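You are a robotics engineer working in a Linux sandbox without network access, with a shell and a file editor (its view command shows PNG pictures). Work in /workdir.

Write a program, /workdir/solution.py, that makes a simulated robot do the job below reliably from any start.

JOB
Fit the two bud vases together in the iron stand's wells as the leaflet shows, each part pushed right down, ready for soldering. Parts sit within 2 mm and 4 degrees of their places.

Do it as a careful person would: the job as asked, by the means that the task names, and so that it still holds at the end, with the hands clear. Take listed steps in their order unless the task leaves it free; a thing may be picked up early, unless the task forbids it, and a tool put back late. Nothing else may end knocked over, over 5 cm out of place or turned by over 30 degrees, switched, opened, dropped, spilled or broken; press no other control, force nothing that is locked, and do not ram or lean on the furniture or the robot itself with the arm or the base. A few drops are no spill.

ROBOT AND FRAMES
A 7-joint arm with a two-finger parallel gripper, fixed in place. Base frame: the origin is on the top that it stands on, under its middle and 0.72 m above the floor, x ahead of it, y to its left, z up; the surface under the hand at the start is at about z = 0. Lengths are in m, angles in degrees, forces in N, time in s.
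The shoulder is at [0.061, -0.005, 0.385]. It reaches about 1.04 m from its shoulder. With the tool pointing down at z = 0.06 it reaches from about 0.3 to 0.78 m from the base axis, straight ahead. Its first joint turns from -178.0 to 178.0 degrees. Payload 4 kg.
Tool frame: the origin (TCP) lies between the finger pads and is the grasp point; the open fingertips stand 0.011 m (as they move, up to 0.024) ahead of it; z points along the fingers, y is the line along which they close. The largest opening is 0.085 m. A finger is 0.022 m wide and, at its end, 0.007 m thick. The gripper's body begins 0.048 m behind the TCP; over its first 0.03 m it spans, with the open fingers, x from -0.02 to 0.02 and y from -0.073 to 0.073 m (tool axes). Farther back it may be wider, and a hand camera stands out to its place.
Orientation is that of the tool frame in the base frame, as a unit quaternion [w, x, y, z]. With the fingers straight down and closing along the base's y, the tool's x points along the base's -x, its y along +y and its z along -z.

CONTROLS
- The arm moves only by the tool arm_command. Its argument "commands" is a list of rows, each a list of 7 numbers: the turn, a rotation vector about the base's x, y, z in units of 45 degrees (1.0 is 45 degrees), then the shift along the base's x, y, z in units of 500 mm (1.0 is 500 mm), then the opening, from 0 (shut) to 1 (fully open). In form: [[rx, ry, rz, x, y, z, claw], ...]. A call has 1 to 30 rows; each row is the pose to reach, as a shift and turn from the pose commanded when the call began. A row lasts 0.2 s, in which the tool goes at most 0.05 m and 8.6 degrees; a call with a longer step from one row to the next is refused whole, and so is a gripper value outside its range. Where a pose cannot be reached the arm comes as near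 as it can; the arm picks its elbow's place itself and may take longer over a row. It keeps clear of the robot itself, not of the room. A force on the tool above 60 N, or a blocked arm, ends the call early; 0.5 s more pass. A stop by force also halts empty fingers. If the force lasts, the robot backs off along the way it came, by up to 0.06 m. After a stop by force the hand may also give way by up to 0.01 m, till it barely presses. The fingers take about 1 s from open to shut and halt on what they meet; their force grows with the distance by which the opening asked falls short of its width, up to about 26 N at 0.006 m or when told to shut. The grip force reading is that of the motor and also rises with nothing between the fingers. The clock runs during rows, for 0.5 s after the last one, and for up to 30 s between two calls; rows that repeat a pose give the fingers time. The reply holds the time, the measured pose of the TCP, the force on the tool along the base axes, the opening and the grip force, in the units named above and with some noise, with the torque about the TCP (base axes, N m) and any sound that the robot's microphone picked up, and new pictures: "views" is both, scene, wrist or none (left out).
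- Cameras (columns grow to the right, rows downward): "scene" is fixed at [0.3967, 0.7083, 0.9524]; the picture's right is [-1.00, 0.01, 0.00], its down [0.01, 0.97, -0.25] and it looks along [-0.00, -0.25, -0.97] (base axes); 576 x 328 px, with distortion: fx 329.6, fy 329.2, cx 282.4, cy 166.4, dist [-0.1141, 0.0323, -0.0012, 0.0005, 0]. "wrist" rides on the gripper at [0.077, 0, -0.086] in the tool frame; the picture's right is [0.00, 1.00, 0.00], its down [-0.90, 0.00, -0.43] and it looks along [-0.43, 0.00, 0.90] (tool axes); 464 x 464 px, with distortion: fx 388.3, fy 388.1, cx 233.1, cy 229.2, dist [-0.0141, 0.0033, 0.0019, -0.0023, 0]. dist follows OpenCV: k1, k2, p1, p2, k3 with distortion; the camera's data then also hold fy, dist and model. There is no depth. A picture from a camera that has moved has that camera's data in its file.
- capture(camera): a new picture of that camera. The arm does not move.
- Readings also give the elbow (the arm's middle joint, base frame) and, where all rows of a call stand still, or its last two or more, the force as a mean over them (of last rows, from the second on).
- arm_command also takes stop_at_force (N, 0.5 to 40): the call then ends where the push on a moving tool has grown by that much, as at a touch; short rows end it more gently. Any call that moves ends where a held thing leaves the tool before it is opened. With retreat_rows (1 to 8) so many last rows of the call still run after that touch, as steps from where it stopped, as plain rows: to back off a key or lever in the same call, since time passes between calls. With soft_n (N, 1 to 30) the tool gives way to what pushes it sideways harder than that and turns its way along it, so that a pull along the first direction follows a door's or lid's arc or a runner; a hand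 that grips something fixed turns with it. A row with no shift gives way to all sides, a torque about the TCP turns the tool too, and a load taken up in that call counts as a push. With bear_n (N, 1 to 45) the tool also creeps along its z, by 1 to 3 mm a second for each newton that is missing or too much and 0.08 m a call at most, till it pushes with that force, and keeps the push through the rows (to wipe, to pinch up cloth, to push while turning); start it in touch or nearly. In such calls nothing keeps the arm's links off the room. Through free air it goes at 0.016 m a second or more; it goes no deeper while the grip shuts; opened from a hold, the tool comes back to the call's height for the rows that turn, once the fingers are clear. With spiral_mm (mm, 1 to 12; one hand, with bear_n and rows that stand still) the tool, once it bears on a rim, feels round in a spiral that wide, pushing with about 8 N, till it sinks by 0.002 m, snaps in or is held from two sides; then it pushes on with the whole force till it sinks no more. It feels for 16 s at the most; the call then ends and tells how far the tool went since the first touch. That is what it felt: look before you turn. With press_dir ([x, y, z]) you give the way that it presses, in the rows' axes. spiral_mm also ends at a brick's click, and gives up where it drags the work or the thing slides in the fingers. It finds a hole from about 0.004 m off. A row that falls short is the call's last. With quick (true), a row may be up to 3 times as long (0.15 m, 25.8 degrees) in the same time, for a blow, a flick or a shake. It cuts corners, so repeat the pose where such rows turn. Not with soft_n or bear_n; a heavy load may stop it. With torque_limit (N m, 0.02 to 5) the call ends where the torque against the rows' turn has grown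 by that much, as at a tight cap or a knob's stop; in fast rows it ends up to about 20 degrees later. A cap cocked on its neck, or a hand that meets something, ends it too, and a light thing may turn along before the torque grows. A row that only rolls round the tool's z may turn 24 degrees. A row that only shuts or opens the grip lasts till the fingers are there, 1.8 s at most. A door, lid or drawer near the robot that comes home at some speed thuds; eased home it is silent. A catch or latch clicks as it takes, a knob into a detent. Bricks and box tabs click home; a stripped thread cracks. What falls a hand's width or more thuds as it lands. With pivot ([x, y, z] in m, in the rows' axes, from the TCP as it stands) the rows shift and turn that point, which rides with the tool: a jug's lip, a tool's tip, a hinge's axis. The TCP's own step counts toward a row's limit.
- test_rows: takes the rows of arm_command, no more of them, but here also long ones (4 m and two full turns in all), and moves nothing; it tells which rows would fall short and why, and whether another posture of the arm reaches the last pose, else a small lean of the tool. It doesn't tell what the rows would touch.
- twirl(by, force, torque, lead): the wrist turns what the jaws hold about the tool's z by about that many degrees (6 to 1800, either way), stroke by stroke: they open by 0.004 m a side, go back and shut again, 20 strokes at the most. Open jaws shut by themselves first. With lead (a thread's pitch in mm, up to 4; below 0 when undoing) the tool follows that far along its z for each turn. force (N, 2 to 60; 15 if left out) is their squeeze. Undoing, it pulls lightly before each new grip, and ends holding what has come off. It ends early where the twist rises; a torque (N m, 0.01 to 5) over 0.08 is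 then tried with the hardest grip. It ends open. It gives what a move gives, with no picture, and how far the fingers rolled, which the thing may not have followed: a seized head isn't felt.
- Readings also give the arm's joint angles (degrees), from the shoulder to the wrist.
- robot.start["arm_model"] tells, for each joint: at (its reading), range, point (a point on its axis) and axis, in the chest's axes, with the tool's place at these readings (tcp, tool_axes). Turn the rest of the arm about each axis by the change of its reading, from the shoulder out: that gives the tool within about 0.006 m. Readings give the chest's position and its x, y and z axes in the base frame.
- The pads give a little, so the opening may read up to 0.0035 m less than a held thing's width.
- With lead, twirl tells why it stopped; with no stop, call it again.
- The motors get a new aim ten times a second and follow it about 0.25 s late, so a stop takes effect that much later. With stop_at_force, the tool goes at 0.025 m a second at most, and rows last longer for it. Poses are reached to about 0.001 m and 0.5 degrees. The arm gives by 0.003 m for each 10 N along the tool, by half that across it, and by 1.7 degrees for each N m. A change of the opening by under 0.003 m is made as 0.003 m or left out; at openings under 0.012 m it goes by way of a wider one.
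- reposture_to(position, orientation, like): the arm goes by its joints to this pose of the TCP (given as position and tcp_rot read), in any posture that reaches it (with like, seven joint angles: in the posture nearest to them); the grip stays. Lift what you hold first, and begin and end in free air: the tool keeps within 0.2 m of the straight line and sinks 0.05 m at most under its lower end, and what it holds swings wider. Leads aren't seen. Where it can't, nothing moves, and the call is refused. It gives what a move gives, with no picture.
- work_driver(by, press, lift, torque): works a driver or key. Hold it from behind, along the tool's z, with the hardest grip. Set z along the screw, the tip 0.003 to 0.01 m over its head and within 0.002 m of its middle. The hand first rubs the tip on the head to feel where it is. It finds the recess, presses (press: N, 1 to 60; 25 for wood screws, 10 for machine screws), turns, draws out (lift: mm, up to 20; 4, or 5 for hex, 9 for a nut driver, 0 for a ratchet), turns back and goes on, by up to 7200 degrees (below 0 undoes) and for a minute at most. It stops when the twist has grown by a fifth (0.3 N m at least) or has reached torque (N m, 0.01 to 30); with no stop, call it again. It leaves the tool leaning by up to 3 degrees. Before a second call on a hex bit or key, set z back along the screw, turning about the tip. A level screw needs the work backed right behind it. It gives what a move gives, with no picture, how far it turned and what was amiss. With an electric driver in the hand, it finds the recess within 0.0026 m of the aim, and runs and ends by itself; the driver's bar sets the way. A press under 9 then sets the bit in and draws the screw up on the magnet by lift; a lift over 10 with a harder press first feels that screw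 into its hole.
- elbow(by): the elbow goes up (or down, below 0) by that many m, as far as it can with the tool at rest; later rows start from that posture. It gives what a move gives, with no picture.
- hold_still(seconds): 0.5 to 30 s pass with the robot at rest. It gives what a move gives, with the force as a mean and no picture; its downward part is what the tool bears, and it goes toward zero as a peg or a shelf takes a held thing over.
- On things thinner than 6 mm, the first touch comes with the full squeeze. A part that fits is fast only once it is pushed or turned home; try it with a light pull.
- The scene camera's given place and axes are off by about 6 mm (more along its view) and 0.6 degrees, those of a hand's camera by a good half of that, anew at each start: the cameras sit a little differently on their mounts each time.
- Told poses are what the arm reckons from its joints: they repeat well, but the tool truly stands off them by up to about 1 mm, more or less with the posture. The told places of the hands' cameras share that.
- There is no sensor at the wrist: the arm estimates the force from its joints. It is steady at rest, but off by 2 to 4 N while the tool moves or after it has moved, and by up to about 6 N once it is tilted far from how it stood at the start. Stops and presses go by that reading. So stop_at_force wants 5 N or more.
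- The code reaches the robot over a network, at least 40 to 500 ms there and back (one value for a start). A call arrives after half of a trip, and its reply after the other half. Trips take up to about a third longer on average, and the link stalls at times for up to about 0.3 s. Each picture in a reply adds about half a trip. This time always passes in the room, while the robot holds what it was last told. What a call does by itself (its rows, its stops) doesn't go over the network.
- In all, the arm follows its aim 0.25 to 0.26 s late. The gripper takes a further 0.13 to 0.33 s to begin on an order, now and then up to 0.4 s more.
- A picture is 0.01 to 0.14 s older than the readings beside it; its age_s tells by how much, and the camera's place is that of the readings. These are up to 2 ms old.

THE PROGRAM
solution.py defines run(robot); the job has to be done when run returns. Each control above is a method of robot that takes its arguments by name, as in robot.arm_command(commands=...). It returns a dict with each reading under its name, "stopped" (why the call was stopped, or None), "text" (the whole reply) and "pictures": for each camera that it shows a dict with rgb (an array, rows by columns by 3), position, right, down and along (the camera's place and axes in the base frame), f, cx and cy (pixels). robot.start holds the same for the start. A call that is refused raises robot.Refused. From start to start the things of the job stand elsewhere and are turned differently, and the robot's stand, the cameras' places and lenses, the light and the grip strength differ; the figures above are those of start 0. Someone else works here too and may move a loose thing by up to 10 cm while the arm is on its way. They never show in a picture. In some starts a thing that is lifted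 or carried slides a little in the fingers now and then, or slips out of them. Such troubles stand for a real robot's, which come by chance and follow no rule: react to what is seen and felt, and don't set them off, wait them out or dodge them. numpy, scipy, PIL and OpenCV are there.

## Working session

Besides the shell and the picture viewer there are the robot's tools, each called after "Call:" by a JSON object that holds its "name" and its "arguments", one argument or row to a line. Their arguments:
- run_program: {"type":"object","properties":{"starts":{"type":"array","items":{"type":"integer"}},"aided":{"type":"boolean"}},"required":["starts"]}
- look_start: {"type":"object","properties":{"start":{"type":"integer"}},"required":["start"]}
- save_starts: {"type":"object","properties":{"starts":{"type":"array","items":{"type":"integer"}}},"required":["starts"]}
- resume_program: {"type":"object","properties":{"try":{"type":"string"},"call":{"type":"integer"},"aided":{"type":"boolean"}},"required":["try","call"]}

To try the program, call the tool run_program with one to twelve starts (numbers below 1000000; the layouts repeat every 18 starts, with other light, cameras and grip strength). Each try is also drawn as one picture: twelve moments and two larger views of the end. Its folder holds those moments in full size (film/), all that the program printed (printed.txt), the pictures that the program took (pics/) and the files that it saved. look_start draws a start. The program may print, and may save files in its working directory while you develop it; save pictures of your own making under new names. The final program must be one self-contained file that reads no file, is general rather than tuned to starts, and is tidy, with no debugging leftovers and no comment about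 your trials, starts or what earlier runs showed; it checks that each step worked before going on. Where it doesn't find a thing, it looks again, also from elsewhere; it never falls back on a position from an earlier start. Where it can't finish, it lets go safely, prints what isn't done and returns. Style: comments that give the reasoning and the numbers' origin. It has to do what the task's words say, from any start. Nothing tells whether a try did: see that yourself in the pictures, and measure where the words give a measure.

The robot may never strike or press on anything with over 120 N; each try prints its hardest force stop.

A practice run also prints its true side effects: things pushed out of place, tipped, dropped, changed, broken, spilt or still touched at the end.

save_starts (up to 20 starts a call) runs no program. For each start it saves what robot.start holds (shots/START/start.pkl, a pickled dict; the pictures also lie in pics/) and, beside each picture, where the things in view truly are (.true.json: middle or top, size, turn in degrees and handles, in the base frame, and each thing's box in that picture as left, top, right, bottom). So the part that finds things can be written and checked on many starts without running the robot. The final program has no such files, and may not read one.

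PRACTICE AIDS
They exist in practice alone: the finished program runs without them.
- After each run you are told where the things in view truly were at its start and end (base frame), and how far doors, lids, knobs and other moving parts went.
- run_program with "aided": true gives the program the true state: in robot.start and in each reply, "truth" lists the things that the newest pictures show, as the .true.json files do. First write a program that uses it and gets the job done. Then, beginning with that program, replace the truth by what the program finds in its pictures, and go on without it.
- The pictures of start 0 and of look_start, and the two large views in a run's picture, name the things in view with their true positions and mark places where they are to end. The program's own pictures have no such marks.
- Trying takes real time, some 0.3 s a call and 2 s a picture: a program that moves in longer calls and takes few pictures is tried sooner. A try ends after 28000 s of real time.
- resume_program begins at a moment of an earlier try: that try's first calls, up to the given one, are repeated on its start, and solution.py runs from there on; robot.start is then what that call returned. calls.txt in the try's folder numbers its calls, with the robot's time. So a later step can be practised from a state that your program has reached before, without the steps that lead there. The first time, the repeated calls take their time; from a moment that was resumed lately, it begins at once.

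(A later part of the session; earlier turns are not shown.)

```bash
cd /workdir && ls && wc -l src/* && cat src/p1_model.py src/p2_geometry.py
```

```text
old
pics
runs
shots
solution.py
src
start0
tmp
   87 src/p1_model.py
  201 src/p2_geometry.py
  165 src/p3_vision.py
  206 src/p4_fit.py
  122 src/p5_arm.py
  249 src/p6_bench.py
  344 src/p7_job.py
 1374 total
"""Fit two bud vases together in the wells of the iron stand.

Every part is turned, so its profile tells which edges it shows in any pose. All the seeing works
one way: draw those edges, and move the pose until they lie on the edges in the wrist picture. That
finds the parts, follows them in the fingers and checks them once they are placed. The force on the
tool tells whether a part has gone right down.

Lengths are in metres and angles in degrees, unless they are marked otherwise.
"""
from collections import Counter
from dataclasses import dataclass, replace
from functools import cache, cached_property
from itertools import product

import cv2
import numpy as np
from scipy.optimize import least_squares
from scipy.spatial.transform import Rotation

MM = 1e-3
UP = np.array([0.0, 0.0, 1.0])

# ---------------------------------------------------------------- the things of the job
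# Their sizes are measured from close pictures. Only their places are left to be found.

BOARD_TOP = 0.012
BOARD_HALF = np.array([0.27, 0.12])
PEGS = ((0.233, 0.004), (0.226, -0.070))    # at each end of the board: along it, away from the robot
PEG_RADIUS, PEG_TOP = 0.006, 0.020
STAND_TOP = 0.034                           # the stand is in the board's middle, in line with it
STAND_HALF = np.array([0.078, 0.034])
WELL_OFFSET, WELL_RADIUS, WELL_DEPTH = 0.045, 0.0246, 0.006
SIDES = (-1, 1)                             # the two wells


@dataclass(frozen=True, eq=False)
class Kind:
    name: str
    profile: np.ndarray     # corners of the outline, (radius, height), from the bottom up
    bores: np.ndarray       # radii of the holes in the bottom and top faces
    ledge: float            # height of the face that the next part rests on
    grip: float             # height at which the pads hold it
    overlap: float          # how far the fingertips go past that
    leans: tuple            # how far its axis leans when it has fallen over (the profile's hull)
    brass: bool

    @property
    def height(self):
        return self.profile[-1, 1]

    def radius(self, height):
        return np.interp(height, self.profile[:, 1], self.profile[:, 0])

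    @property
    def width(self):
        return 2 * self.radius(self.grip)


def kind_in_mm(name, profile, bores, ledge, grip, overlap, leans, brass=False):
    sizes = (np.array(size) * MM for size in (profile, bores, ledge, grip, overlap))
    return Kind(name, *sizes, leans, brass)


FOOT = kind_in_mm(
    'foot', [(23, 0), (24, 1), (24, 14.7), (20.5, 18), (14, 21.5), (10.1, 24), (10.1, 27.7),
             (6.4, 27.7), (6.4, 45.4), (5, 47)],
    bores=(0, 3.8), ledge=27.7, grip=39, overlap=8.5, leans=(120,))
BEAD = kind_in_mm(
    'bead', [(11.6, 0), (13.4, 2.1), (13.9, 5), (13.4, 7.9), (11.6, 10)],
    bores=(7.9, 7.9), ledge=10, grip=5, overlap=3, leans=(90,), brass=True)
BELLY = kind_in_mm(
    'belly', [(13.2, 0), (13.4, 10), (17.4, 28), (22.9, 48), (26.6, 64), (27.1, 78), (23.1, 78),
              (23.1, 83.3), (21.5, 85)],
    bores=(7.9, 20.5), ledge=78, grip=71, overlap=13, leans=(78, 180))
SHOULDER = kind_in_mm(
    'shoulder', [(27.2, 0), (26.8, 7.3), (25.4, 14.2), (18, 21), (10.6, 26), (10.6, 29), (6.4, 29),
                 (6.4, 46.4), (5, 48)],
    bores=(24.5, 3.8), ledge=29, grip=40, overlap=8, leans=(120,))
NECK = kind_in_mm(
    'neck', [(11, 0), (9.5, 9), (9.3, 18), (9.5, 27), (11, 36), (6.4, 36), (6.4, 43.4), (5, 45)],
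    bores=(7.9, 3.8), ledge=36, grip=35, overlap=20, leans=(90,))
MOUTH = kind_in_mm(
    'mouth', [(12, 0), (12, 11), (14, 18), (22.1, 26.7), (21.3, 28)],
    bores=(7.9, 0), ledge=28, grip=26.7, overlap=11, leans=(69, 180), brass=True)

# The leaflet's order. Each of its steps is done in both wells before the next one.
STEPS = (FOOT, BEAD, BELLY, SHOULDER, BEAD, NECK, MOUTH)


# ---------------------------------------------------------------- geometry

def unit(v):
    return v / np.linalg.norm(v, axis=-1, keepdims=True)


def turn(rotvec):
    return Rotation.from_rotvec(rotvec).as_matrix()


def heading(degrees):
    return np.array([np.cos(np.radians(degrees)), np.sin(np.radians(degrees)), 0.0])


def bearing(v):
    return np.degrees(np.arctan2(v[1], v[0]))


def nearest_turn(degrees, to):
    """The same angle, give or take whole turns, that is nearest to another."""
    return to + (degrees - to + 180) % 360 - 180


def grid(*axes):
    """All combinations of evenly spaced values; each axis is (low, high, step)."""
    values = [np.linspace(low, high, round((high - low) / step) + 1) for low, high, step in axes]
    return np.stack(np.meshgrid(*values, indexing='ij'), -1).reshape(-1, len(axes))


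def fingertip(width):
    """How far the fingertips stand ahead of the TCP. The fingers swing on 57 mm links, which
    gives the stated 11 mm when open and 24 mm when nearly shut."""
    return 0.024 - 0.057 * (1 - np.sqrt(1 - ((width / 2 - 0.006) / 0.057) ** 2))


def finger_boxes(width):
    """Pad, finger and linkage on the tool's +y side, each as (low corner, high corner)."""
    tip, inner = fingertip(width), width / 2
    return [((-0.0115, inner, tip - 0.038), (0.0115, inner + 0.009, tip)),
            ((-0.015, inner + 0.005, tip - 0.045), (0.015, inner + 0.022, tip - 0.015)),
            ((-0.020, inner + 0.002, -0.048), (0.020, min(0.073, inner + 0.045), tip - 0.042))]


# The +y halves of the gripper's body, the wrist, and the camera with its bracket.
BODY_BOXES = [((-0.021, 0, -0.100), (0.021, 0.073, -0.048)),
              ((-0.038, 0, -0.145), (0.038, 0.045, -0.078)),
              ((-0.046, 0, -0.340), (0.046, 0.046, -0.145)),
              ((0.000, 0, -0.190), (0.085, 0.050, -0.130)),
              ((0.030, 0, -0.135), (0.110, 0.025, -0.066))]


@cache
def hand_points(width):
    """Points all over the outside of the hand, in the tool frame."""
    points = []
    for low, high in finger_boxes(width) + BODY_BOXES:
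        box = grid(*((a, b, min(b - a, 0.01)) for a, b in zip(low, high)))
        points.append(box[(np.isclose(box, low) | np.isclose(box, high)).any(1)])
    points = np.vstack(points)
    return np.vstack([points, points * [1, -1, 1]])


@dataclass(frozen=True, eq=False)
class Part:
    """A turned part: the middle of its bottom face and the direction from there to its top."""
    kind: Kind
    base: np.ndarray
    axis: np.ndarray

    @property
    def middle(self):
        return self.at(self.kind.height / 2)

    @property
    def lean(self):
        return np.degrees(np.arccos(np.clip(self.axis[2], -1, 1)))

    @property
    def lying(self):
        return 30 < self.lean < 150

    def at(self, height):
        return self.base + np.multiply.outer(height, self.axis)

    def moved(self, rotation, shift):
        return Part(self.kind, rotation @ self.base + shift, rotation @ self.axis)

    @cached_property
    def rings(self):
        """Points round its cross-sections, a millimetre apart."""
        heights = np.linspace(0, self.kind.height, round(self.kind.height / MM) + 1)
        level = unit(np.cross(UP, self.axis) + 1e-9 * heading(0))
        angles = np.radians(np.arange(0, 360, 15))[:, None]
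        circle = np.cos(angles) * level + np.sin(angles) * np.cross(self.axis, level)
        return self.at(heights)[:, None] + self.kind.radius(heights)[:, None, None] * circle

    @property
    def bottom(self):
        return self.rings[..., 2].min()

    @property
    def top(self):
        return self.rings[..., 2].max()

    def depth(self, points):
        """How deep the points lie in the part, taken as solid; negative outside."""
        z = (points - self.base) @ self.axis
        r = np.sqrt(np.maximum(((points - self.base) ** 2).sum(-1) - z * z, 0))
        return np.minimum(self.kind.radius(z) - r, np.minimum(z, self.kind.height - z))

    def runs_into(self, thing):
        """Whether its axis runs through another thing, so that both can't be there."""
        return thing.depth(self.at(np.linspace(0.1, 0.9, 9) * self.kind.height)).max() > -3 * MM

    def edges(self, eye, spacing):
        """Points and tangents of the lines that show from the eye: the outline, the sharp
        creases and the bores in the end faces. Nothing is hidden yet."""
        h = (eye - self.base) @ self.axis
        out = eye - self.base - h * self.axis + 1e-9
        rho, e1 = np.linalg.norm(out), unit(out)
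        frame = np.array([e1, np.cross(self.axis, e1), self.axis])
        corners = np.vstack([[0, 0], self.kind.profile, [0, self.kind.height]])
        runs = np.diff(corners, axis=0)
        normals = unit(runs)[:, ::-1] * [1, -1]
        rows = []                                   # radius, height, angle, tangent (r, angle, z)

        def ring(r, z, keep):
            a = np.linspace(0, 2 * np.pi, int(2 * np.pi * r / spacing) + 4, endpoint=False)
            rows.extend((r, z, angle, 0, 1, 0) for angle in a[keep(a)])

        def facing(i, r, z, angle):
            return normals[i, 0] * (rho * np.cos(angle) - r) + normals[i, 1] * (h - z) > 0

        for i in range(1, len(runs)):
            r, z = corners[i]
            if normals[i - 1, 0] * normals[i, 1] > normals[i - 1, 1] * normals[i, 0]:   # convex
                sharp = normals[i - 1] @ normals[i] < 0.77                      # over 40 degrees
                join = np.logical_or if sharp else np.logical_xor
                ring(r, z, lambda a: join(facing(i - 1, r, z, a), facing(i, r, z, a)))
            if normals[i, 0] > 0.01:                # the two lines where the sight grazes a cone
                cos = (r - normals[i, 1] / normals[i, 0] * (h - z)) / rho
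                count = round(np.linalg.norm(runs[i]) / spacing) if abs(cos) < 1 else 0
                rows.extend((*(corners[i] + (k + 0.5) / count * runs[i]), side * np.arccos(cos),
                             runs[i, 0], 0, runs[i, 1]) for k in range(count) for side in SIDES)
        if h < 0 and self.kind.bores[0]:
            ring(self.kind.bores[0], 0, np.isfinite)
        if h > self.kind.height and self.kind.bores[1]:
            ring(self.kind.bores[1], self.kind.height, np.isfinite)
        r, z, a, dr, da, dz = np.array(rows).T
        c, s = np.cos(a), np.sin(a)
        return (self.base + np.c_[r * c, r * s, z] @ frame,
                unit(np.c_[dr * c - da * s, dr * s + da * c, dz]) @ frame)


def resting(kind, leans):
    """The kind's poses on a level surface, over the origin; lying ones every 15 degrees round."""
    parts = []
    for lean in leans:
        sin, cos = np.sin(np.radians(lean)), np.cos(np.radians(lean))
        for direction in range(0, 360, 15 if lean % 180 else 360):
            part = Part(kind, np.zeros(3), sin * heading(direction) + cos * UP)
            parts.append(replace(part, base=-np.append(part.middle[:2], part.bottom)))
    return parts


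@dataclass(frozen=True, eq=False)
class Stand:
    """The iron stand: the middle of its top face and the direction through its wells."""
    middle: np.ndarray
    axis: np.ndarray

    @property
    def frame(self):
        return np.array([self.axis, np.cross(UP, self.axis), UP])

    def well(self, side):
        return self.middle + side * WELL_OFFSET * self.axis

    def moved(self, rotation, shift):
        return Stand(rotation @ self.middle + shift, rotation @ self.axis)

    def depth(self, points):
        """How deep the points lie in the stand, taken as solid; negative outside."""
        local = (points - self.middle) @ self.frame.T
        return np.minimum((STAND_HALF - abs(local[..., :2])).min(-1), -local[..., 2])

    def edges(self, eye, spacing):
        """The rims of the top face and of the wells, which show from anywhere above."""
        a = np.arange(0, 2 * np.pi, spacing / WELL_RADIUS)
        points, tangents = [], []
        for side in SIDES:
            points.append(WELL_RADIUS * np.c_[np.cos(a), np.sin(a)] + [side * WELL_OFFSET, 0])
            tangents.append(np.c_[-np.sin(a), np.cos(a)])
            for along, across in (np.eye(2), np.eye(2)[::-1]):
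                t = np.arange(spacing - STAND_HALF @ along, STAND_HALF @ along, spacing)
                points.append(np.outer(t, along) + side * STAND_HALF * across)
                tangents.append(np.tile(along, (len(t), 1)))
        level = self.frame[:2]
        return self.middle + np.vstack(points) @ level, np.vstack(tangents) @ level
```

```bash
cd /workdir && cat src/p3_vision.py src/p4_fit.py
```

```text
# ---------------------------------------------------------------- pictures

DARK_LEVEL = 25     # grey levels added before taking contrasts, so that grain in the dark is no edge
CLEAR_EDGE = 0.04   # contrast per pixel that counts as half an edge; grain gives about 0.01
DIRECTIONS = 12     # of edges, in half a turn


def pixels(picture, in_camera):
    """Project points given in a camera's own axes through its lens (OpenCV's model)."""
    depth = np.maximum(in_camera[..., 2], 1e-3)
    x, y = in_camera[..., 0] / depth, in_camera[..., 1] / depth
    k1, k2, p1, p2, k3 = picture.get('dist', np.zeros(5))
    r2 = np.minimum(x * x + y * y, 1.5)             # the polynomial only holds inside the picture
    scale = 1 + r2 * (k1 + r2 * (k2 + r2 * k3))
    u = picture['f'] * (x * scale + 2 * p1 * x * y + p2 * (r2 + 2 * x * x))
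    v = picture.get('fy', picture['f']) * (y * scale + p1 * (r2 + 2 * y * y) + 2 * p2 * x * y)
    return np.stack([u + picture['cx'], v + picture['cy']], -1)


def camera_axes(picture):
    u, _, vt = np.linalg.svd(np.stack([picture['right'], picture['down'], picture['along']], 1))
    return u @ vt


def tool_axes(reply):
    return Rotation.from_quat(np.roll(reply['tcp_rot'], -1)).as_matrix()


def all_round(values, normals):
    """A mean over an outline's points to which edges of all directions have to add. Otherwise two
    long lines, like the board's rim, would pass for a lying part."""
    moments = normals[:, [0, 0, 1]] * normals[:, [0, 1, 1]]
    found, whole = (m[0] * m[2] - m[1] ** 2 for m in ((values @ moments).T, moments.sum(0)))
    return np.sqrt(np.maximum(found, 0) / (whole + 1e-9))


class Mount:
    """Where the wrist camera sits in the tool frame: as told at first, later as calibrated."""

    def __init__(self, reply):
        picture, tool = reply['pictures']['wrist'], tool_axes(reply)
        self.axes = self.told_axes = tool.T @ camera_axes(picture)
        self.place = self.told_place = tool.T @ (picture['position'] - np.array(reply['position']))


class View:
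    """A wrist picture with the pose of the tool that took it."""

    def __init__(self, reply, mount):
        self.picture, self.mount = reply['pictures']['wrist'], mount
        self.tcp, self.width = np.array(reply['position']), reply['width']
        self.tool = camera_axes(self.picture) @ mount.told_axes.T   # finer than tcp_rot's digits
        self.image = cv2.GaussianBlur(self.picture['rgb'].astype(np.float32), (0, 0), 0.7)
        self._maps = {}

    @property
    def eye(self):
        return self.tcp + self.tool @ self.mount.place

    def project(self, points):
        return pixels(self.picture, (points - self.eye) @ (self.tool @ self.mount.axes))

    def inside(self, uv, margin=3):
        return ((uv >= margin) & (uv < np.array(self.image.shape[1::-1]) - 1 - margin)).all(-1)

    def shows(self, points):
        """Whether each point is in the picture, with no finger in the line of sight."""
        seen = self.inside(self.project(points))
        for mirror in ([1, 1, 1], [1, -1, 1]):
            eye = self.mount.place * mirror
            rays = (points - self.tcp) @ self.tool * mirror - eye + 1e-12
            for box in finger_boxes(self.width):
                t = (np.array(box)[:, None] - eye) / rays
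                enter, leave = t.min(0).max(1), t.max(0).min(1)
                seen &= (enter > leave) | (enter > 1) | (leave < 0)
        return seen

    def outline(self, thing, others=(), step=3):
        """The thing's visible edge points, about step pixels apart, their normals in the picture,
        and the share of its edges that neither the fingers nor the other parts hide."""
        eye = self.eye
        points, tangents = thing.edges(
            eye, step * np.linalg.norm(thing.middle - eye) / self.picture['f'])
        rays = unit(eye - points)
        near = np.geomspace(MM, 0.09, 24)[:, None]
        front = thing.depth(points[:, None] + near * rays[:, None]).max(1) < 0.15 * MM
        points, tangents, rays = points[front], tangents[front], rays[front]
        keep = self.shows(points)
        for other in others:
            to_other = ((other.middle - points) * rays).sum(1)[:, None]
            passing = np.linalg.norm(points + to_other * rays - other.middle, axis=1)
            if passing.min() < 0.05:                # no part reaches farther from its middle
                along = np.maximum(to_other + np.linspace(-0.05, 0.05, 34), MM)
                keep &= other.depth(points[:, None] + along[..., None] * rays[:, None]).max(1) < 0
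        points, tangents = points[keep], tangents[keep]
        along = unit(self.project(points + 1e-4 * tangents) - self.project(points) + 1e-9)
        return points, along[:, ::-1] * [1, -1], keep.mean()

    def edge_maps(self, spread):
        """For each direction, how clearly (0 to 1) an edge across it lies within spread pixels."""
        if spread not in self._maps:
            level = cv2.blur(self.image.mean(2), (5, 5)) + DARK_LEVEL
            gx, gy = (cv2.Sobel(self.image, cv2.CV_32F, *d, scale=1 / 8) for d in ((1, 0), (0, 1)))
            xx, xy, yy = ((a * b).mean(2) / level ** 2 for a, b in ((gx, gx), (gx, gy), (gy, gy)))
            disc = cv2.getStructuringElement(cv2.MORPH_ELLIPSE, (2 * spread + 1,) * 2)
            maps = []
            for angle in np.arange(DIRECTIONS) * np.pi / DIRECTIONS:
                c, s = float(np.cos(angle)), float(np.sin(angle))
                across = np.maximum(c * c * xx + 2 * c * s * xy + s * s * yy, 0)
                edge = np.sqrt(across) - 1.5 * np.sqrt(np.maximum(xx + yy - across, 0))
                edge = np.maximum(edge, 0) ** 2
                edge = edge / (edge + CLEAR_EDGE ** 2)
                maps.append(cv2.GaussianBlur(cv2.dilate(edge, disc), (0, 0), 0.5 + spread / 2))
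            self._maps[spread] = np.array(maps)
        return self._maps[spread]

    def edge_scores(self, points, normals, spread):
        """The mean edge response for each of many placings of the same edge points."""
        angle = np.arctan2(normals[:, 1], normals[:, 0])
        direction = np.round(angle / np.pi * DIRECTIONS).astype(int) % DIRECTIONS
        uv = self.project(points)
        seen = self.inside(uv)
        u, v = np.moveaxis(np.round(uv * seen[..., None]).astype(int), -1, 0)
        return all_round(self.edge_maps(spread)[direction, v, u] * seen, normals)

    def nearest_edges(self, points, normals, reach):
        """Along each normal: the offset in pixels of the best edge within reach, and how
        clear (0 to 1) it is."""
        t = np.arange(-reach - 1, reach + 1.01, 0.25)
        uv = (self.project(points)[:, None] + t[:, None] * normals[:, None]).astype(np.float32)
        colours = cv2.remap(self.image, uv[..., 0], uv[..., 1], cv2.INTER_CUBIC,
                            borderMode=cv2.BORDER_REPLICATE)
        slope = np.sqrt(((colours[:, 4:] - colours[:, :-4]) ** 2).mean(2))      # per pixel
        t = t[2:-2]
        peak = (slope[:, 2:-2] >= slope[:, 1:-3]) & (slope[:, 2:-2] >= slope[:, 3:-1])
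        merit = np.sqrt(slope[:, 2:-2]) * peak * np.exp(-(t[2:-2] / reach) ** 2)
        rows, best = np.arange(len(uv)), merit.argmax(1) + 2
        left, top, right = (slope[rows, best + k] for k in (-2, 0, 2))
        fine = np.clip((right - left) / np.maximum(2 * top - left - right, 1e-3) / 4, -0.25, 0.25)
        edge = (top * (merit.max(1) > 0) / (colours[rows, best + 2].mean(1) + DARK_LEVEL)) ** 2
        return t[best] + fine, edge / (edge + CLEAR_EDGE ** 2)

    def agreement(self, thing, others=()):
        """The share of the thing's visible outline that has an edge within a pixel, and the
        share of its outline that is visible."""
        points, normals, in_sight = self.outline(thing, others)
        if len(points) < 10:
            return 0.0, 0.0
        offsets, clear = self.nearest_edges(points, normals, 1.5)
        return all_round(clear * np.exp(-offsets ** 4), normals), in_sight

    def colour_fit(self, part):
        """How well (0 to 1) the picture has the part's colour. Blue is under half of red on brass,
        about 0.8 of it on the board, and more on the grey metal. A glint can whiten most brass."""
        heights, angles = grid((0.15, 0.85, 0.1), (0, 6, 0.5)).T
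        heights = heights * part.kind.height
        e1 = unit(np.cross(part.axis, self.eye - part.base))
        out = np.outer(np.cos(angles), e1) + np.outer(np.sin(angles), np.cross(part.axis, e1))
        points = part.at(heights) + 0.8 * part.kind.radius(heights)[:, None] * out
        u, v = np.round(self.project(points[self.shows(points)])).astype(int).T
        red, _, blue = self.image[v, u].T
        brass = np.mean(blue < 0.6 * red - 5) if len(u) else 0.0
        return np.clip(brass / 0.1 if part.kind.brass else (0.6 - brass) / 0.3, 0, 1)


# ---------------------------------------------------------------- matching things to pictures

# Likeness of a thing to its pictures: about 0.6 in its true pose and 0.2 where it is not.
PLAUSIBLE, CONVINCING = 0.33, 0.43
TILE = 0.04         # an outline worked out for the middle of such a square serves for all of it


class Freedom:
    """The ways in which a thing may be moved to match a picture: shifts along some directions and
    turns (in radians) about some axes through a pivot, each with how far it is expected to go."""

    def __init__(self, pivot, shifts, turns=()):
        self.pivot = pivot
        self.shifts, self.turns = (np.reshape([v for v, _ in ways], (-1, 3))
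                                   for ways in (shifts, turns))
        self.spreads = np.array([spread for _, spread in (*shifts, *turns)])

    def motion(self, amounts):
        """Rotation and shift for one row of amounts, or a stack of them for several rows."""
        n = len(self.shifts)
        rotation = turn(amounts[..., n:] @ self.turns)
        return rotation, self.pivot - rotation @ self.pivot + amounts[..., :n] @ self.shifts

    def velocities(self, points):
        return [*self.shifts, *(np.cross(axis, points - self.pivot) for axis in self.turns)]


def sliding(thing):
    """The freedom of a thing on a level surface."""
    return Freedom(thing.middle, [(heading(0), 0.01), (heading(90), 0.01)], [(UP, 0.3)])


def scan(view, thing, freedom, amounts, spread, others=()):
    """How well the thing's outline meets edges after each of the given motions."""
    points, normals, _ = view.outline(thing, others, step=2 + spread)
    if len(points) < 10:
        return np.zeros(len(amounts))
    rotation, shift = freedom.motion(amounts)
    return view.edge_scores(points @ rotation.transpose(0, 2, 1) + shift[:, None], normals, spread)


def refine(views, thing, freedom, others=(), reaches=(2, 2, 1.5, 1.5)):
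    """Pull the thing's outline onto the nearest edges by robust least squares, seeking them
    ever fewer pixels away."""
    amounts, prior = np.zeros(len(freedom.spreads)), np.diag(freedom.spreads ** -2)
    for reach in reaches:
        moved = thing.moved(*freedom.motion(amounts))
        rows = [np.zeros((0, len(amounts) + 2))]
        for view in views:
            points, normals, _ = view.outline(moved, others)
            if len(points):
                uv = view.project(points)
                slopes = [((view.project(points + 1e-4 * v) - uv) * normals).sum(1) / 1e-4
                          for v in freedom.velocities(points)]
                rows.append(np.column_stack([*slopes, *view.nearest_edges(points, normals, reach)]))
        rows, step = np.vstack(rows), 0 * amounts
        slopes, offsets, clear = rows[:, :-2], rows[:, -2], rows[:, -1]
        for _ in range(5):
            weighted = slopes.T * clear / (1 + ((offsets - slopes @ step) / (reach / 3)) ** 2)
            step = np.linalg.solve(weighted @ slopes + prior, weighted @ offsets - prior @ amounts)
        amounts = amounts + step
    return thing.moved(*freedom.motion(amounts))


def likeness(views, part, others=()):
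    """How much the pictures look like this part in this pose, from 0 to 1: the agreement of its
    edges, marked down for the wrong colour."""
    total, weight = 0.0, 0.05                       # so that a mere glimpse counts for little
    for view in views:
        agreed, in_sight = view.agreement(part, others)
        total += in_sight ** 2 * agreed * view.colour_fit(part)
        weight += in_sight ** 2
    return total / weight


def locate(views, part, others=(), span=8 * MM):
    """Find a resting part near where it is thought to be: the best of a grid of shifts, refined.
    A lying part may also have rolled round, or have one end up on something."""
    freedom = sliding(part)
    amounts = grid((-span, span, MM), (-span, span, MM), (-0.2 * part.lying, 0.2 * part.lying, 0.1))
    scores = sum(scan(view, part, freedom, amounts, 1, others) for view in views)
    part = part.moved(*freedom.motion(amounts[scores.argmax()]))
    if part.lying:
        freedom = Freedom(part.middle, [(heading(0), 0.01), (heading(90), 0.01), (UP, 0.5 * MM)],
                          [(UP, 0.3), (unit(np.cross(UP, part.axis)), 0.02)])
    return refine(views, part, freedom, others)


def search(views, templates, places, known, count):
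    """Try each template (a part resting over the origin) all over the tiles at the given places.
    Returns so many of the best distinct matches that no known part accounts for."""
    shifts = grid(*[(-TILE / 2, TILE / 2, 2.5 * MM)] * 2, (0, 0, 1))
    hits = []
    for view in views:
        for place in places[view.shows(places)]:
            for template in templates:
                part = replace(template, base=template.base + place)
                scores = scan(view, part, sliding(part), shifts, 2)
                part = replace(part, base=part.base + shifts[scores.argmax()])
                hits.append((scores.max(), view, part))
    best = []
    for _, view, part in sorted(hits, key=lambda hit: -hit[0]):
        if (len(best) < count and not any(alike(part, other) for other in best)
                and not any(part.runs_into(other) for other in known)
                and view.colour_fit(part) > 0.5 and view.outline(part, known)[2] > 0.4):
            best.append(part)
    return best


def alike(a, b):
    """Whether two matches are one and the same part in one pose."""
    return a.kind is b.kind and np.linalg.norm(a.base - b.base) < 6 * MM and a.axis @ b.axis > 0.9


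def follow_in_hand(view, part):
    """Where a held part truly is, given where it was held. The pads leave it free to slide,
    mostly downward, and to swing about the line between them. A shadow can pass for an edge, so
    a jump has to fit clearly better than staying put."""
    closing = view.tool[:, 1]
    level = unit(np.cross(closing, UP))

    def freedom(part):
        return Freedom(part.at(part.kind.grip),
                       [(level, 1.5 * MM), (-UP, 5 * MM), (closing, 0.5 * MM)],
                       [(closing, 0.05), (level, 0.03)])

    slides = grid((-4 * MM, 4 * MM, MM), (-3 * MM, 22 * MM, MM), (0, 0, 1), (0, 0, 1),
                  (-0.1, 0.1, 0.05))
    jumps = []
    for swing in np.arange(-0.7, 0.71, 0.05):
        swung = part.moved(*freedom(part).motion(np.array([0, 0, 0, swing, 0])))
        scores = scan(view, swung, freedom(swung), slides, 1)
        jumps.append((scores.max(), swung.moved(*freedom(swung).motion(slides[scores.argmax()]))))
    jumped = max(jumps, key=lambda jump: jump[0])[1]
    stayed, jumped = (refine([view], guess, freedom(guess)) for guess in (part, jumped))
    needed = max(likeness([view], stayed) + 0.04, PLAUSIBLE)
    return jumped if likeness([view], jumped) > needed else stayed


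def find_board(picture, ruled_out):
    """The board's rough middle and direction, from the scene picture. It is the cream oblong with
    a bluish one, the stand, in its middle. Red over blue tells them apart, also in shadow."""
    cell = 0.006
    points = grid((-0.6, 1.2, cell), (-1.2, 1.2, cell), (BOARD_TOP, BOARD_TOP, 1)).reshape(301, -1, 3)
    uv = pixels(picture, (points - picture['position']) @ camera_axes(picture)).astype(np.float32)
    red, _, blue = cv2.split(cv2.blur(picture['rgb'].astype(np.float32), (3, 3)) + DARK_LEVEL)
    warmth = np.log(red / blue)
    warmth = np.clip(warmth - np.median(warmth), -0.15, 0.15)   # brass is no warmer than the board
    plan = cv2.remap(warmth, uv[..., 0], uv[..., 1], cv2.INTER_LINEAR)
    allowed = abs(np.linalg.norm(points, axis=-1) - 0.55) < 0.25    # the arm's reach
    for place in ruled_out:
        allowed &= np.linalg.norm(points - place, axis=-1) > 0.1
    offsets = grid(*[(-0.33, 0.33, cell)] * 2).reshape(111, 111, 2)
    boards = []
    for angle in range(0, 180, 5):
        local = abs(offsets @ np.c_[heading(angle), heading(angle + 90)][:2])
        score = allowed.astype(float)
        for half, sign in ((BOARD_HALF, 1), (STAND_HALF, -1)):
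            within = (local < half).all(-1)
            around = (local < half + 0.03).all(-1) & ~within
            contrast = cv2.filter2D(plan, -1, within / within.sum() - around / around.sum())
            score *= np.maximum(sign * contrast, 0)
        boards.append((score.max(), points.reshape(-1, 3)[score.argmax()], heading(angle)))
    return max(boards, key=lambda board: board[0])[1:]


def find_stand(view, guess, span, others=()):
    """The stand as one picture shows it, within span of a guess."""
    step = np.linalg.norm(view.eye - guess.middle) / 100            # about 4 pixels
    amounts = grid((-span, span, step), (-span, span, step), (-0.2, 0.2, 0.04))
    scores = scan(view, guess, sliding(guess), amounts, 3, others)
    stand = guess.moved(*sliding(guess).motion(amounts[scores.argmax()]))
    return refine([view], stand, sliding(stand), others, (4, 3, 2))


def calibrate(views, stand):
    """Fit the camera's mount and the stand's place together. The views differ in the hand's
    turn and height, so an error of the mount cannot pass for a shift of the stand."""
    mount, freedom = views[0].mount, sliding(stand)
    expected = np.array([3 * MM] * 3 + [0.006] * 3)         # the mount's stated tolerance

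    def assume(x):
        mount.place, mount.axes = mount.told_place + x[:3], turn(x[3:6]) @ mount.told_axes
        return stand.moved(*freedom.motion(x[6:]))

    def misfit(x):
        now = assume(x)
        return np.concatenate([x[:6] / expected] + [
            clear * ((view.project(now.middle + local @ now.frame) * normals).sum(1) - seen)
            for view, local, normals, seen, clear in matches])

    x = np.zeros(9)
    stands = [find_stand(view, assume(x), 0.02) for view in views]  # the views disagree at first
    for reach in (6, 5, 4, 3, 2, 1.5, 1.5):
        matches = []
        for view, there in zip(views, stands):
            points, normals, _ = view.outline(there)
            if len(points):
                offsets, clear = view.nearest_edges(points, normals, reach)
                matches.append((view, (points - there.middle) @ there.frame.T, normals,
                                (view.project(points) * normals).sum(1) + offsets, clear))
        x = least_squares(misfit, x, loss='cauchy', f_scale=reach / 4, x_scale=MM).x
        stands = [assume(x)] * len(views)
    return stands[0]
```

```bash
cd /workdir && cat src/p5_arm.py src/p6_bench.py
```

```text
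# ---------------------------------------------------------------- the arm

FULL_OPENING = 0.085
PAD_HALF = 0.0115       # half the width of a finger pad


class Setback(Exception):
    """A step has not worked. The robot has to look round again before it goes on."""


@dataclass(frozen=True, eq=False)
class Pose:
    """A pose of the tool. With no tilt or roll it points straight down, its camera toward the
    yaw. A positive tilt turns it about the fingers' closing line, lowering the camera."""
    place: np.ndarray
    yaw: float
    tilt: float = 0.0
    roll: float = 0.0

    @cached_property
    def axes(self):
        euler = Rotation.from_euler('ZXY', [self.yaw, self.roll, self.tilt], degrees=True)
        return euler.as_matrix() * [1, -1, -1]

    def shifted(self, by):
        return replace(self, place=self.place + by)

    def at_height(self, z):
        return replace(self, place=np.append(self.place[:2], z))

    def carry(self, points):
        """From the tool frame to the base frame."""
        return points @ self.axes.T + self.place

    def path(self, goal, step, turn_step):
        """Evenly spaced poses from here to the goal, at most so far and so many degrees apart."""
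        here, there = (np.array([*p.place, p.yaw, p.tilt, p.roll]) for p in (self, goal))
        way = there - here
        count = 1 + int(max(np.linalg.norm(way[:3]) / step, np.linalg.norm(way[3:]) / turn_step))
        return [Pose(x[:3], *x[3:]) for x in np.linspace(here, there, count + 1)[1:]]


def erecting(held, base, yaw):
    """The pose in which a held part (given in the tool frame) stands upright on the given base."""
    x, y, z = held.axis * [1, -1, -1]
    pose = Pose(base, yaw, -np.degrees(np.arctan2(x, z)), np.degrees(np.arcsin(y)))
    return pose.shifted(-pose.axes @ held.base)


class Arm:
    """Moves to poses in the base frame. Rows count from the pose last commanded, so it keeps that."""

    def __init__(self, robot):
        self.robot, self.reply, self.mount = robot, robot.start, Mount(robot.start)
        self.opening = FULL_OPENING
        # The last joint tells which way round the wrist is wound.
        self.pose = self.measured(bearing(self.reply['position']) + self.reply['joint angles'][6])

    def measured(self, near_yaw=None):
        euler = Rotation.from_matrix(tool_axes(self.reply) * [1, -1, -1])
        yaw, roll, tilt = euler.as_euler('ZXY', degrees=True)
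        yaw = nearest_turn(yaw, self.pose.yaw if near_yaw is None else near_yaw)
        return Pose(np.array(self.reply['position']), yaw, tilt, roll)

    def rows(self, poses):
        turns = Rotation.from_matrix([pose.axes @ self.pose.axes.T for pose in poses])
        shifts = np.array([pose.place for pose in poses]) - self.pose.place
        claw = np.full(len(poses), min(self.opening / FULL_OPENING, 1))
        return np.c_[turns.as_rotvec(degrees=True) / 45, shifts / 0.5, claw].tolist()

    def reaches(self, *goals):
        """Whether the arm can go through these poses in turn."""
        poses = [self.pose]
        for goal in goals:
            poses += poses[-1].path(goal, 0.2, 40)
        return 'would fall short' not in self.robot.test_rows(commands=self.rows(poses[1:]))['text']

    def run(self, poses, **options):
        """Go through the poses. Returns why the arm stopped early, or None."""
        for first in range(0, len(poses), 20):      # 20 rows turn by 140 degrees at most
            some = poses[first:first + 20]
            try:
                self.reply = self.robot.arm_command(commands=self.rows(some), **options)
            except self.robot.Refused as refusal:
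                raise Setback(f'a move was refused: {refusal}') from refusal
            self.pose = some[-1]
            if self.reply['stopped']:               # it then goes on from where it is
                self.pose = self.measured()
                return self.reply['stopped']
        return None

    def go(self, goal, step=0.035):
        """Move through free air."""
        stopped = self.run(self.pose.path(goal, step, 7))
        if stopped:
            raise Setback(f'the arm {stopped}')

    def feel(self, goal, force=8, step=5 * MM):
        """Move slowly until something is touched; tells whether it was. The force reading is
        up to 4 N off in motion."""
        return bool(self.run(self.pose.path(goal, step, 2), stop_at_force=force))

    def spiral(self, force):
        """Bear down and feel round for the way in. It finds holes up to 4 mm off."""
        self.run(4 * [self.pose], bear_n=force, spiral_mm=3, press_dir=[0, 0, -1])
        self.pose = self.measured()

    def set_fingers(self, opening):
        """Open or shut the fingers and wait for them; returns the width between them."""
        self.opening = opening
        self.run(3 * [self.pose])
        return self.reply['width']

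    def look(self):
        """Take a wrist picture at rest. That is also the time to take up any drift between the
        pose kept here and the robot's; a large one means that a move fell short."""
        self.run([self.pose], views='wrist')
        drift = np.array(self.reply['position']) - self.pose.place
        self.pose = self.pose.shifted(0.3 * drift) if abs(drift).max() < 4 * MM else self.measured()
        return View(self.reply, self.mount)


# ---------------------------------------------------------------- the bench, and room for the hand

YAWS = np.arange(-130, 131, 10)     # about the outward direction: what the wrist's range leaves
TALLEST = BOARD_TOP + BELLY.height  # no loose part stands higher, wherever it may have got to


class Bench:
    """What is known of the work place."""

    def __init__(self, stand):
        outward = nearest_turn(bearing(stand.axis) - 90, bearing(stand.middle))
        if abs(outward - bearing(stand.middle)) > 90:
            outward = nearest_turn(outward + 180, bearing(stand.middle))
        self.outward = outward                      # across the board, away from the robot
        self.middle = stand.middle * [1, 1, 0]
        self.frame = np.array([heading(outward + 90), heading(outward), UP])
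        self.stand = Stand(stand.middle, self.frame[0])
        self.vases = {side: [] for side in SIDES}   # the parts in place, from the foot up
        self.loose = []
        self.refuted = []                           # matches that a closer look did not bear out

    def to_base(self, local):
        """From board coordinates: along it, outward, and up from the table."""
        return self.middle + np.array(local) @ self.frame

    def to_board(self, points):
        return (points - self.middle) @ self.frame.T

    @property
    def built(self):
        return [part for side in SIDES for part in self.vases[side]]

    def others(self, part=None):
        return [other for other in self.built + self.loose if other is not part]

    def left_to_fit(self):
        return Counter(kind for side in SIDES for kind in STEPS[len(self.vases[side]):])

    def seat(self, side):
        """Where the base of that vase's next part belongs."""
        height = sum(part.kind.ledge for part in self.vases[side]) - WELL_DEPTH
        return self.stand.well(side) + height * UP

    def summit(self, side):
        """The highest point of that vase so far."""
        return max([STAND_TOP] + [part.top for part in self.vases[side]])

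    def level(self, place):
        """The height of the surface at a place."""
        if self.stand.depth(np.append(place[:2], BOARD_TOP)) > 0:
            return STAND_TOP
        return BOARD_TOP if (abs(self.to_board(place)[:2]) < BOARD_HALF).all() else 0.0

    def tiles(self, margin, z):
        """Places at a height, all over the board and a margin round it, short of the leaflet."""
        places = self.middle + grid((-0.6, 0.6, TILE), (-0.6, 0.6, TILE), (z, z, 1))
        local = self.to_board(places)[:, :2]
        return places[(abs(local) < BOARD_HALF + margin).all(1) & (local[:, 1] > -0.17)]

    def odd_places(self):
        """Where else a part may have landed: on the table round the board, or on the stand."""
        return np.array([place for z in (0.0, STAND_TOP) for place in self.tiles(0.15, z)
                         if any(self.level(place + TILE / 2 * np.array([x, y, 0])) == z
                                for x, y in product(SIDES, SIDES))])


def take_stock(bench, views, new_views):
    """Bring the list of loose parts up to date from these views; tells whether all are found."""
    wanted, built, scores = bench.left_to_fit(), bench.built, {}

    def weigh(guesses):
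        """Add more matches, keep the best that can all be true, and tell what is still missing."""
        for guess in guesses:
            part = locate(views, guess, built)
            if guess.bottom > STAND_TOP + MM or abs(guess.bottom - bench.level(part.middle)) < 7 * MM:
                # There are so many fallen poses that one more easily matches by chance.
                doubts = (part.lean > 30) + sum(alike(part, other) for other in bench.refuted)
                scores[part] = likeness(views, part, built) - 0.07 * doubts
        bench.loose = []
        # The top of a neck looks like any other spigot, so the other kinds choose first.
        for part in sorted(scores, key=lambda part: 0.2 * (part.kind is NECK) - scores[part]):
            if (scores[part] > PLAUSIBLE
                    and sum(other.kind is part.kind for other in bench.loose) < wanted[part.kind]
                    and not any(part.runs_into(other) for other in bench.loose)):
                bench.loose.append(part)
        return wanted - Counter(part.kind for part in bench.loose if scores[part] > CONVINCING)

    def seek(kinds, places, fallen):
        known = built + [part for part in bench.loose if scores[part] > CONVINCING + 0.1]
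        return [part for kind in kinds
                for part in search(new_views, resting(kind, kind.leans if fallen else (0,)),
                                   places, known, 25 if fallen else 12)]

    # The likely comes first: where they were, standing on the board, and lying on it.
    board, elsewhere = bench.tiles(TILE / 2, BOARD_TOP), bench.odd_places()
    missing = weigh(bench.loose)
    missing = weigh(seek(missing, board, False))
    missing = weigh(seek(missing, board, True) + seek(missing, elsewhere, False))
    on_vases = [Part(kind, np.append(bench.seat(side)[:2], z), UP)
                for side in SIDES for kind in STEPS[len(bench.vases[side]):][:1] if kind in missing
                for z in (bench.seat(side)[2], bench.summit(side))]
    return not weigh(seek(missing, elsewhere, True) + on_vases)


class Relief:
    """A height map of the bench in 1 mm cells, grown by ever wider margins. The hand comes down
    on things from above, so whatever clears the map also has a clear way there."""
    HALF = np.array([500, 350])
    MARGINS = np.arange(2, 13, 2)

    def __init__(self, bench, without=None):
        self.bench = bench
        corners = np.array([[1, 1], [1, -1], [-1, -1], [-1, 1]])
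        faces = [bench.to_base(np.c_[corners * BOARD_HALF, np.full(4, BOARD_TOP)]),
                 bench.stand.middle + (corners * STAND_HALF) @ bench.stand.frame[:2]]
        faces += [bench.to_base(np.c_[corners * PEG_RADIUS + [side * u, v], np.full(4, PEG_TOP)])
                  for u, v in PEGS for side in SIDES]
        faces += [ring for part in bench.others(without) for ring in part.rings]
        heights = np.zeros(2 * self.HALF[::-1] + 1, np.float32)
        for face in sorted(faces, key=lambda face: face[:, 2].max()):
            cv2.fillConvexPoly(heights, self.cells(face), face[:, 2].max())
        along, outward = (np.arange(-h, h + 1, dtype=np.float32) * MM for h in self.HALF)
        # The leaflet leans back from 15 mm or more behind the board, and is 0.27 high.
        heights = np.maximum(heights, np.clip((-0.135 - outward) / 0.45, 0, 0.27)[:, None])
        disc = cv2.getStructuringElement(cv2.MORPH_ELLIPSE, (5, 5))
        layers = []
        for margin in self.MARGINS:
            # Heights are known far better than places, so they need little margin.
            heights = cv2.dilate(heights, disc) + 0.3 * MM
            if margin == 6:     # the dish and brush may be beyond the board's ends: rather keep off
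                heights = np.where(abs(along) > 0.30, np.maximum(heights, 0.08), heights)
            layers.append(heights)
        self.layers = np.array(layers)

    def cells(self, points):
        cells = np.round(self.bench.to_board(points)[:, :2] / MM) + self.HALF
        return np.clip(cells, 0, 2 * self.HALF).astype(np.int32)

    def under(self, points):
        u, v = self.cells(points).T
        return self.layers[:, v, u]

    def crowding(self, points):
        """The cost of being there: nothing with 12 mm of room, 5 with 6 mm, endless under 2 mm."""
        room = self.MARGINS[(points[:, 2] > self.under(points)).all(1)]
        return 60 / room.max() - 5 if len(room) else np.inf

    def clear_height(self, poses, points):
        """The height of the TCP at which the tool-frame points pass well over everything."""
        carried = (pose.at_height(0).carry(points) for pose in poses)
        return max((np.maximum(self.under(p)[-1], TALLEST) - p[:, 2]).max() for p in carried) + 0.015


def tilt_cost(tilt):
    """A tilted hand sees less, feels less exactly and reaches less far."""
    return abs(tilt) / 10 + (tilt / 20) ** 2


def cheapest_first(options):
    return [option for cost, option in sorted(options, key=lambda o: o[0]) if cost < np.inf]


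@dataclass(frozen=True)
class Grip:
    """A way to take a part. The fingers always close across its axis, at some height on it."""
    height: float
    yaw: float
    tilt: float
    opening: float

    def overlap(self, part):
        """How far the fingertips may go past the axis: on a standing part, as low as they do with
        an upright hand; on a fallen one, until a pad's corner is 2.5 mm over the surface."""
        depth, most = part.kind.overlap, part.kind.overlap
        if part.lean > 30:
            depth, most = part.at(self.height)[2] - part.bottom - 2.5 * MM, 11 * MM
        tilt = np.radians(self.tilt)
        return min(most, (depth - PAD_HALF * abs(np.sin(tilt))) / np.cos(tilt))

    def pose(self, part):
        yaw = self.yaw
        if part.lying:                              # along its axis, one way or the other
            yaw = nearest_turn(2 * bearing(part.axis), 2 * yaw) / 2
        pose = Pose(part.at(self.height), yaw, self.tilt)
        ahead = self.overlap(part) - fingertip(2 * part.kind.radius(self.height))
        return pose.shifted(ahead * pose.axes[:, 2])


def open_hand(opening, width):
    """The open hand, as far forward as its fingertips come when they close on that width."""
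    return hand_points(opening) + [0, 0, fingertip(width) - fingertip(opening)]


def grips(bench, part):
    """The ways to take a part, best first: with room round the hand, and with little tilt, both
    now and once the part is held upright. A fallen part may also be taken near its bottom, but
    then it can only be turned and set down again."""
    relief, kind, options = Relief(bench), part.kind, []
    yaws = bench.outward + YAWS
    if part.lying:
        yaws = [nearest_turn(bearing(part.axis) + flip, bench.outward) for flip in (0, 180)]
    for height in (kind.grip,) if part.lean < 30 else (kind.grip, 7 * MM):
        width = 2 * kind.radius(height)
        for opening, yaw, tilt in product((width + 0.018, width + 0.011), yaws, range(-60, 31, 10)):
            grip = Grip(height, yaw, tilt, opening)
            if grip.overlap(part) < MM:
                continue
            pose = grip.pose(part)
            upright = erecting(part.moved(pose.axes.T, 0), part.base, yaw)
            # Dark parts show best with the pale board behind them.
            behind = abs(bench.to_board(part.base - 0.07 * heading(yaw))[:2]) - BOARD_HALF
            options.append((relief.crowding(pose.carry(open_hand(opening, width)))
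                            + tilt_cost(tilt) + tilt_cost(upright.tilt)
                            + 3 * MM / grip.overlap(part) + 20 * (height != kind.grip)
                            + 40 * max(*behind, 0) + abs(yaw - bench.outward) / 100, grip))
    return cheapest_first(options)


def seatings(bench, held, side):
    """The ways to put the held part on a vase and let go, best first, as (pose, opening). The
    fingers had best close across the stand, with the camera looking away from the other vase."""
    relief, width, options = Relief(bench), held.kind.width, []
    for opening, yaw in product((width + 0.018, width + 0.011), YAWS):
        pose = erecting(held, bench.seat(side), bench.outward + yaw)
        options.append((relief.crowding(pose.carry(hand_points(width)))
                        + relief.crowding(pose.carry(hand_points(opening)))
                        + abs(yaw + 90 * side) / 30, (pose, opening)))
    return cheapest_first(options)


def lay_downs(bench, held, hand, near):
    """The poses in which to set the held part down on a free spot of the board, best first: as
    nearly upright as the hand can turn it, and not far away."""
    relief, outside, options = Relief(bench), held.rings[::4].reshape(-1, 3), []
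    for yaw in bench.outward + YAWS[1::3]:
        upright = erecting(held, np.zeros(3), yaw)
        for tilt in np.unique(np.clip(upright.tilt, np.arange(-60, 1, 10), np.arange(60, -1, -10))):
            pose = replace(upright, tilt=tilt)
            points = pose.carry(np.vstack([outside, hand]))
            middle, lowest = pose.carry(held.middle), points[:, 2].min()
            fall = pose.carry(outside)[:, 2].min() - lowest     # where the hand is the lower
            for spot in bench.tiles(-0.04, BOARD_TOP):
                shift = spot - np.append(middle[:2], lowest)
                options.append((relief.crowding(points + shift + 3 * MM * UP) + 500 * fall
                                + abs(tilt - upright.tilt) / 2 + abs(yaw - bench.outward) / 100
                                + 10 * np.linalg.norm((spot - near)[:2]), pose.shifted(shift)))
    return cheapest_first(options)
```

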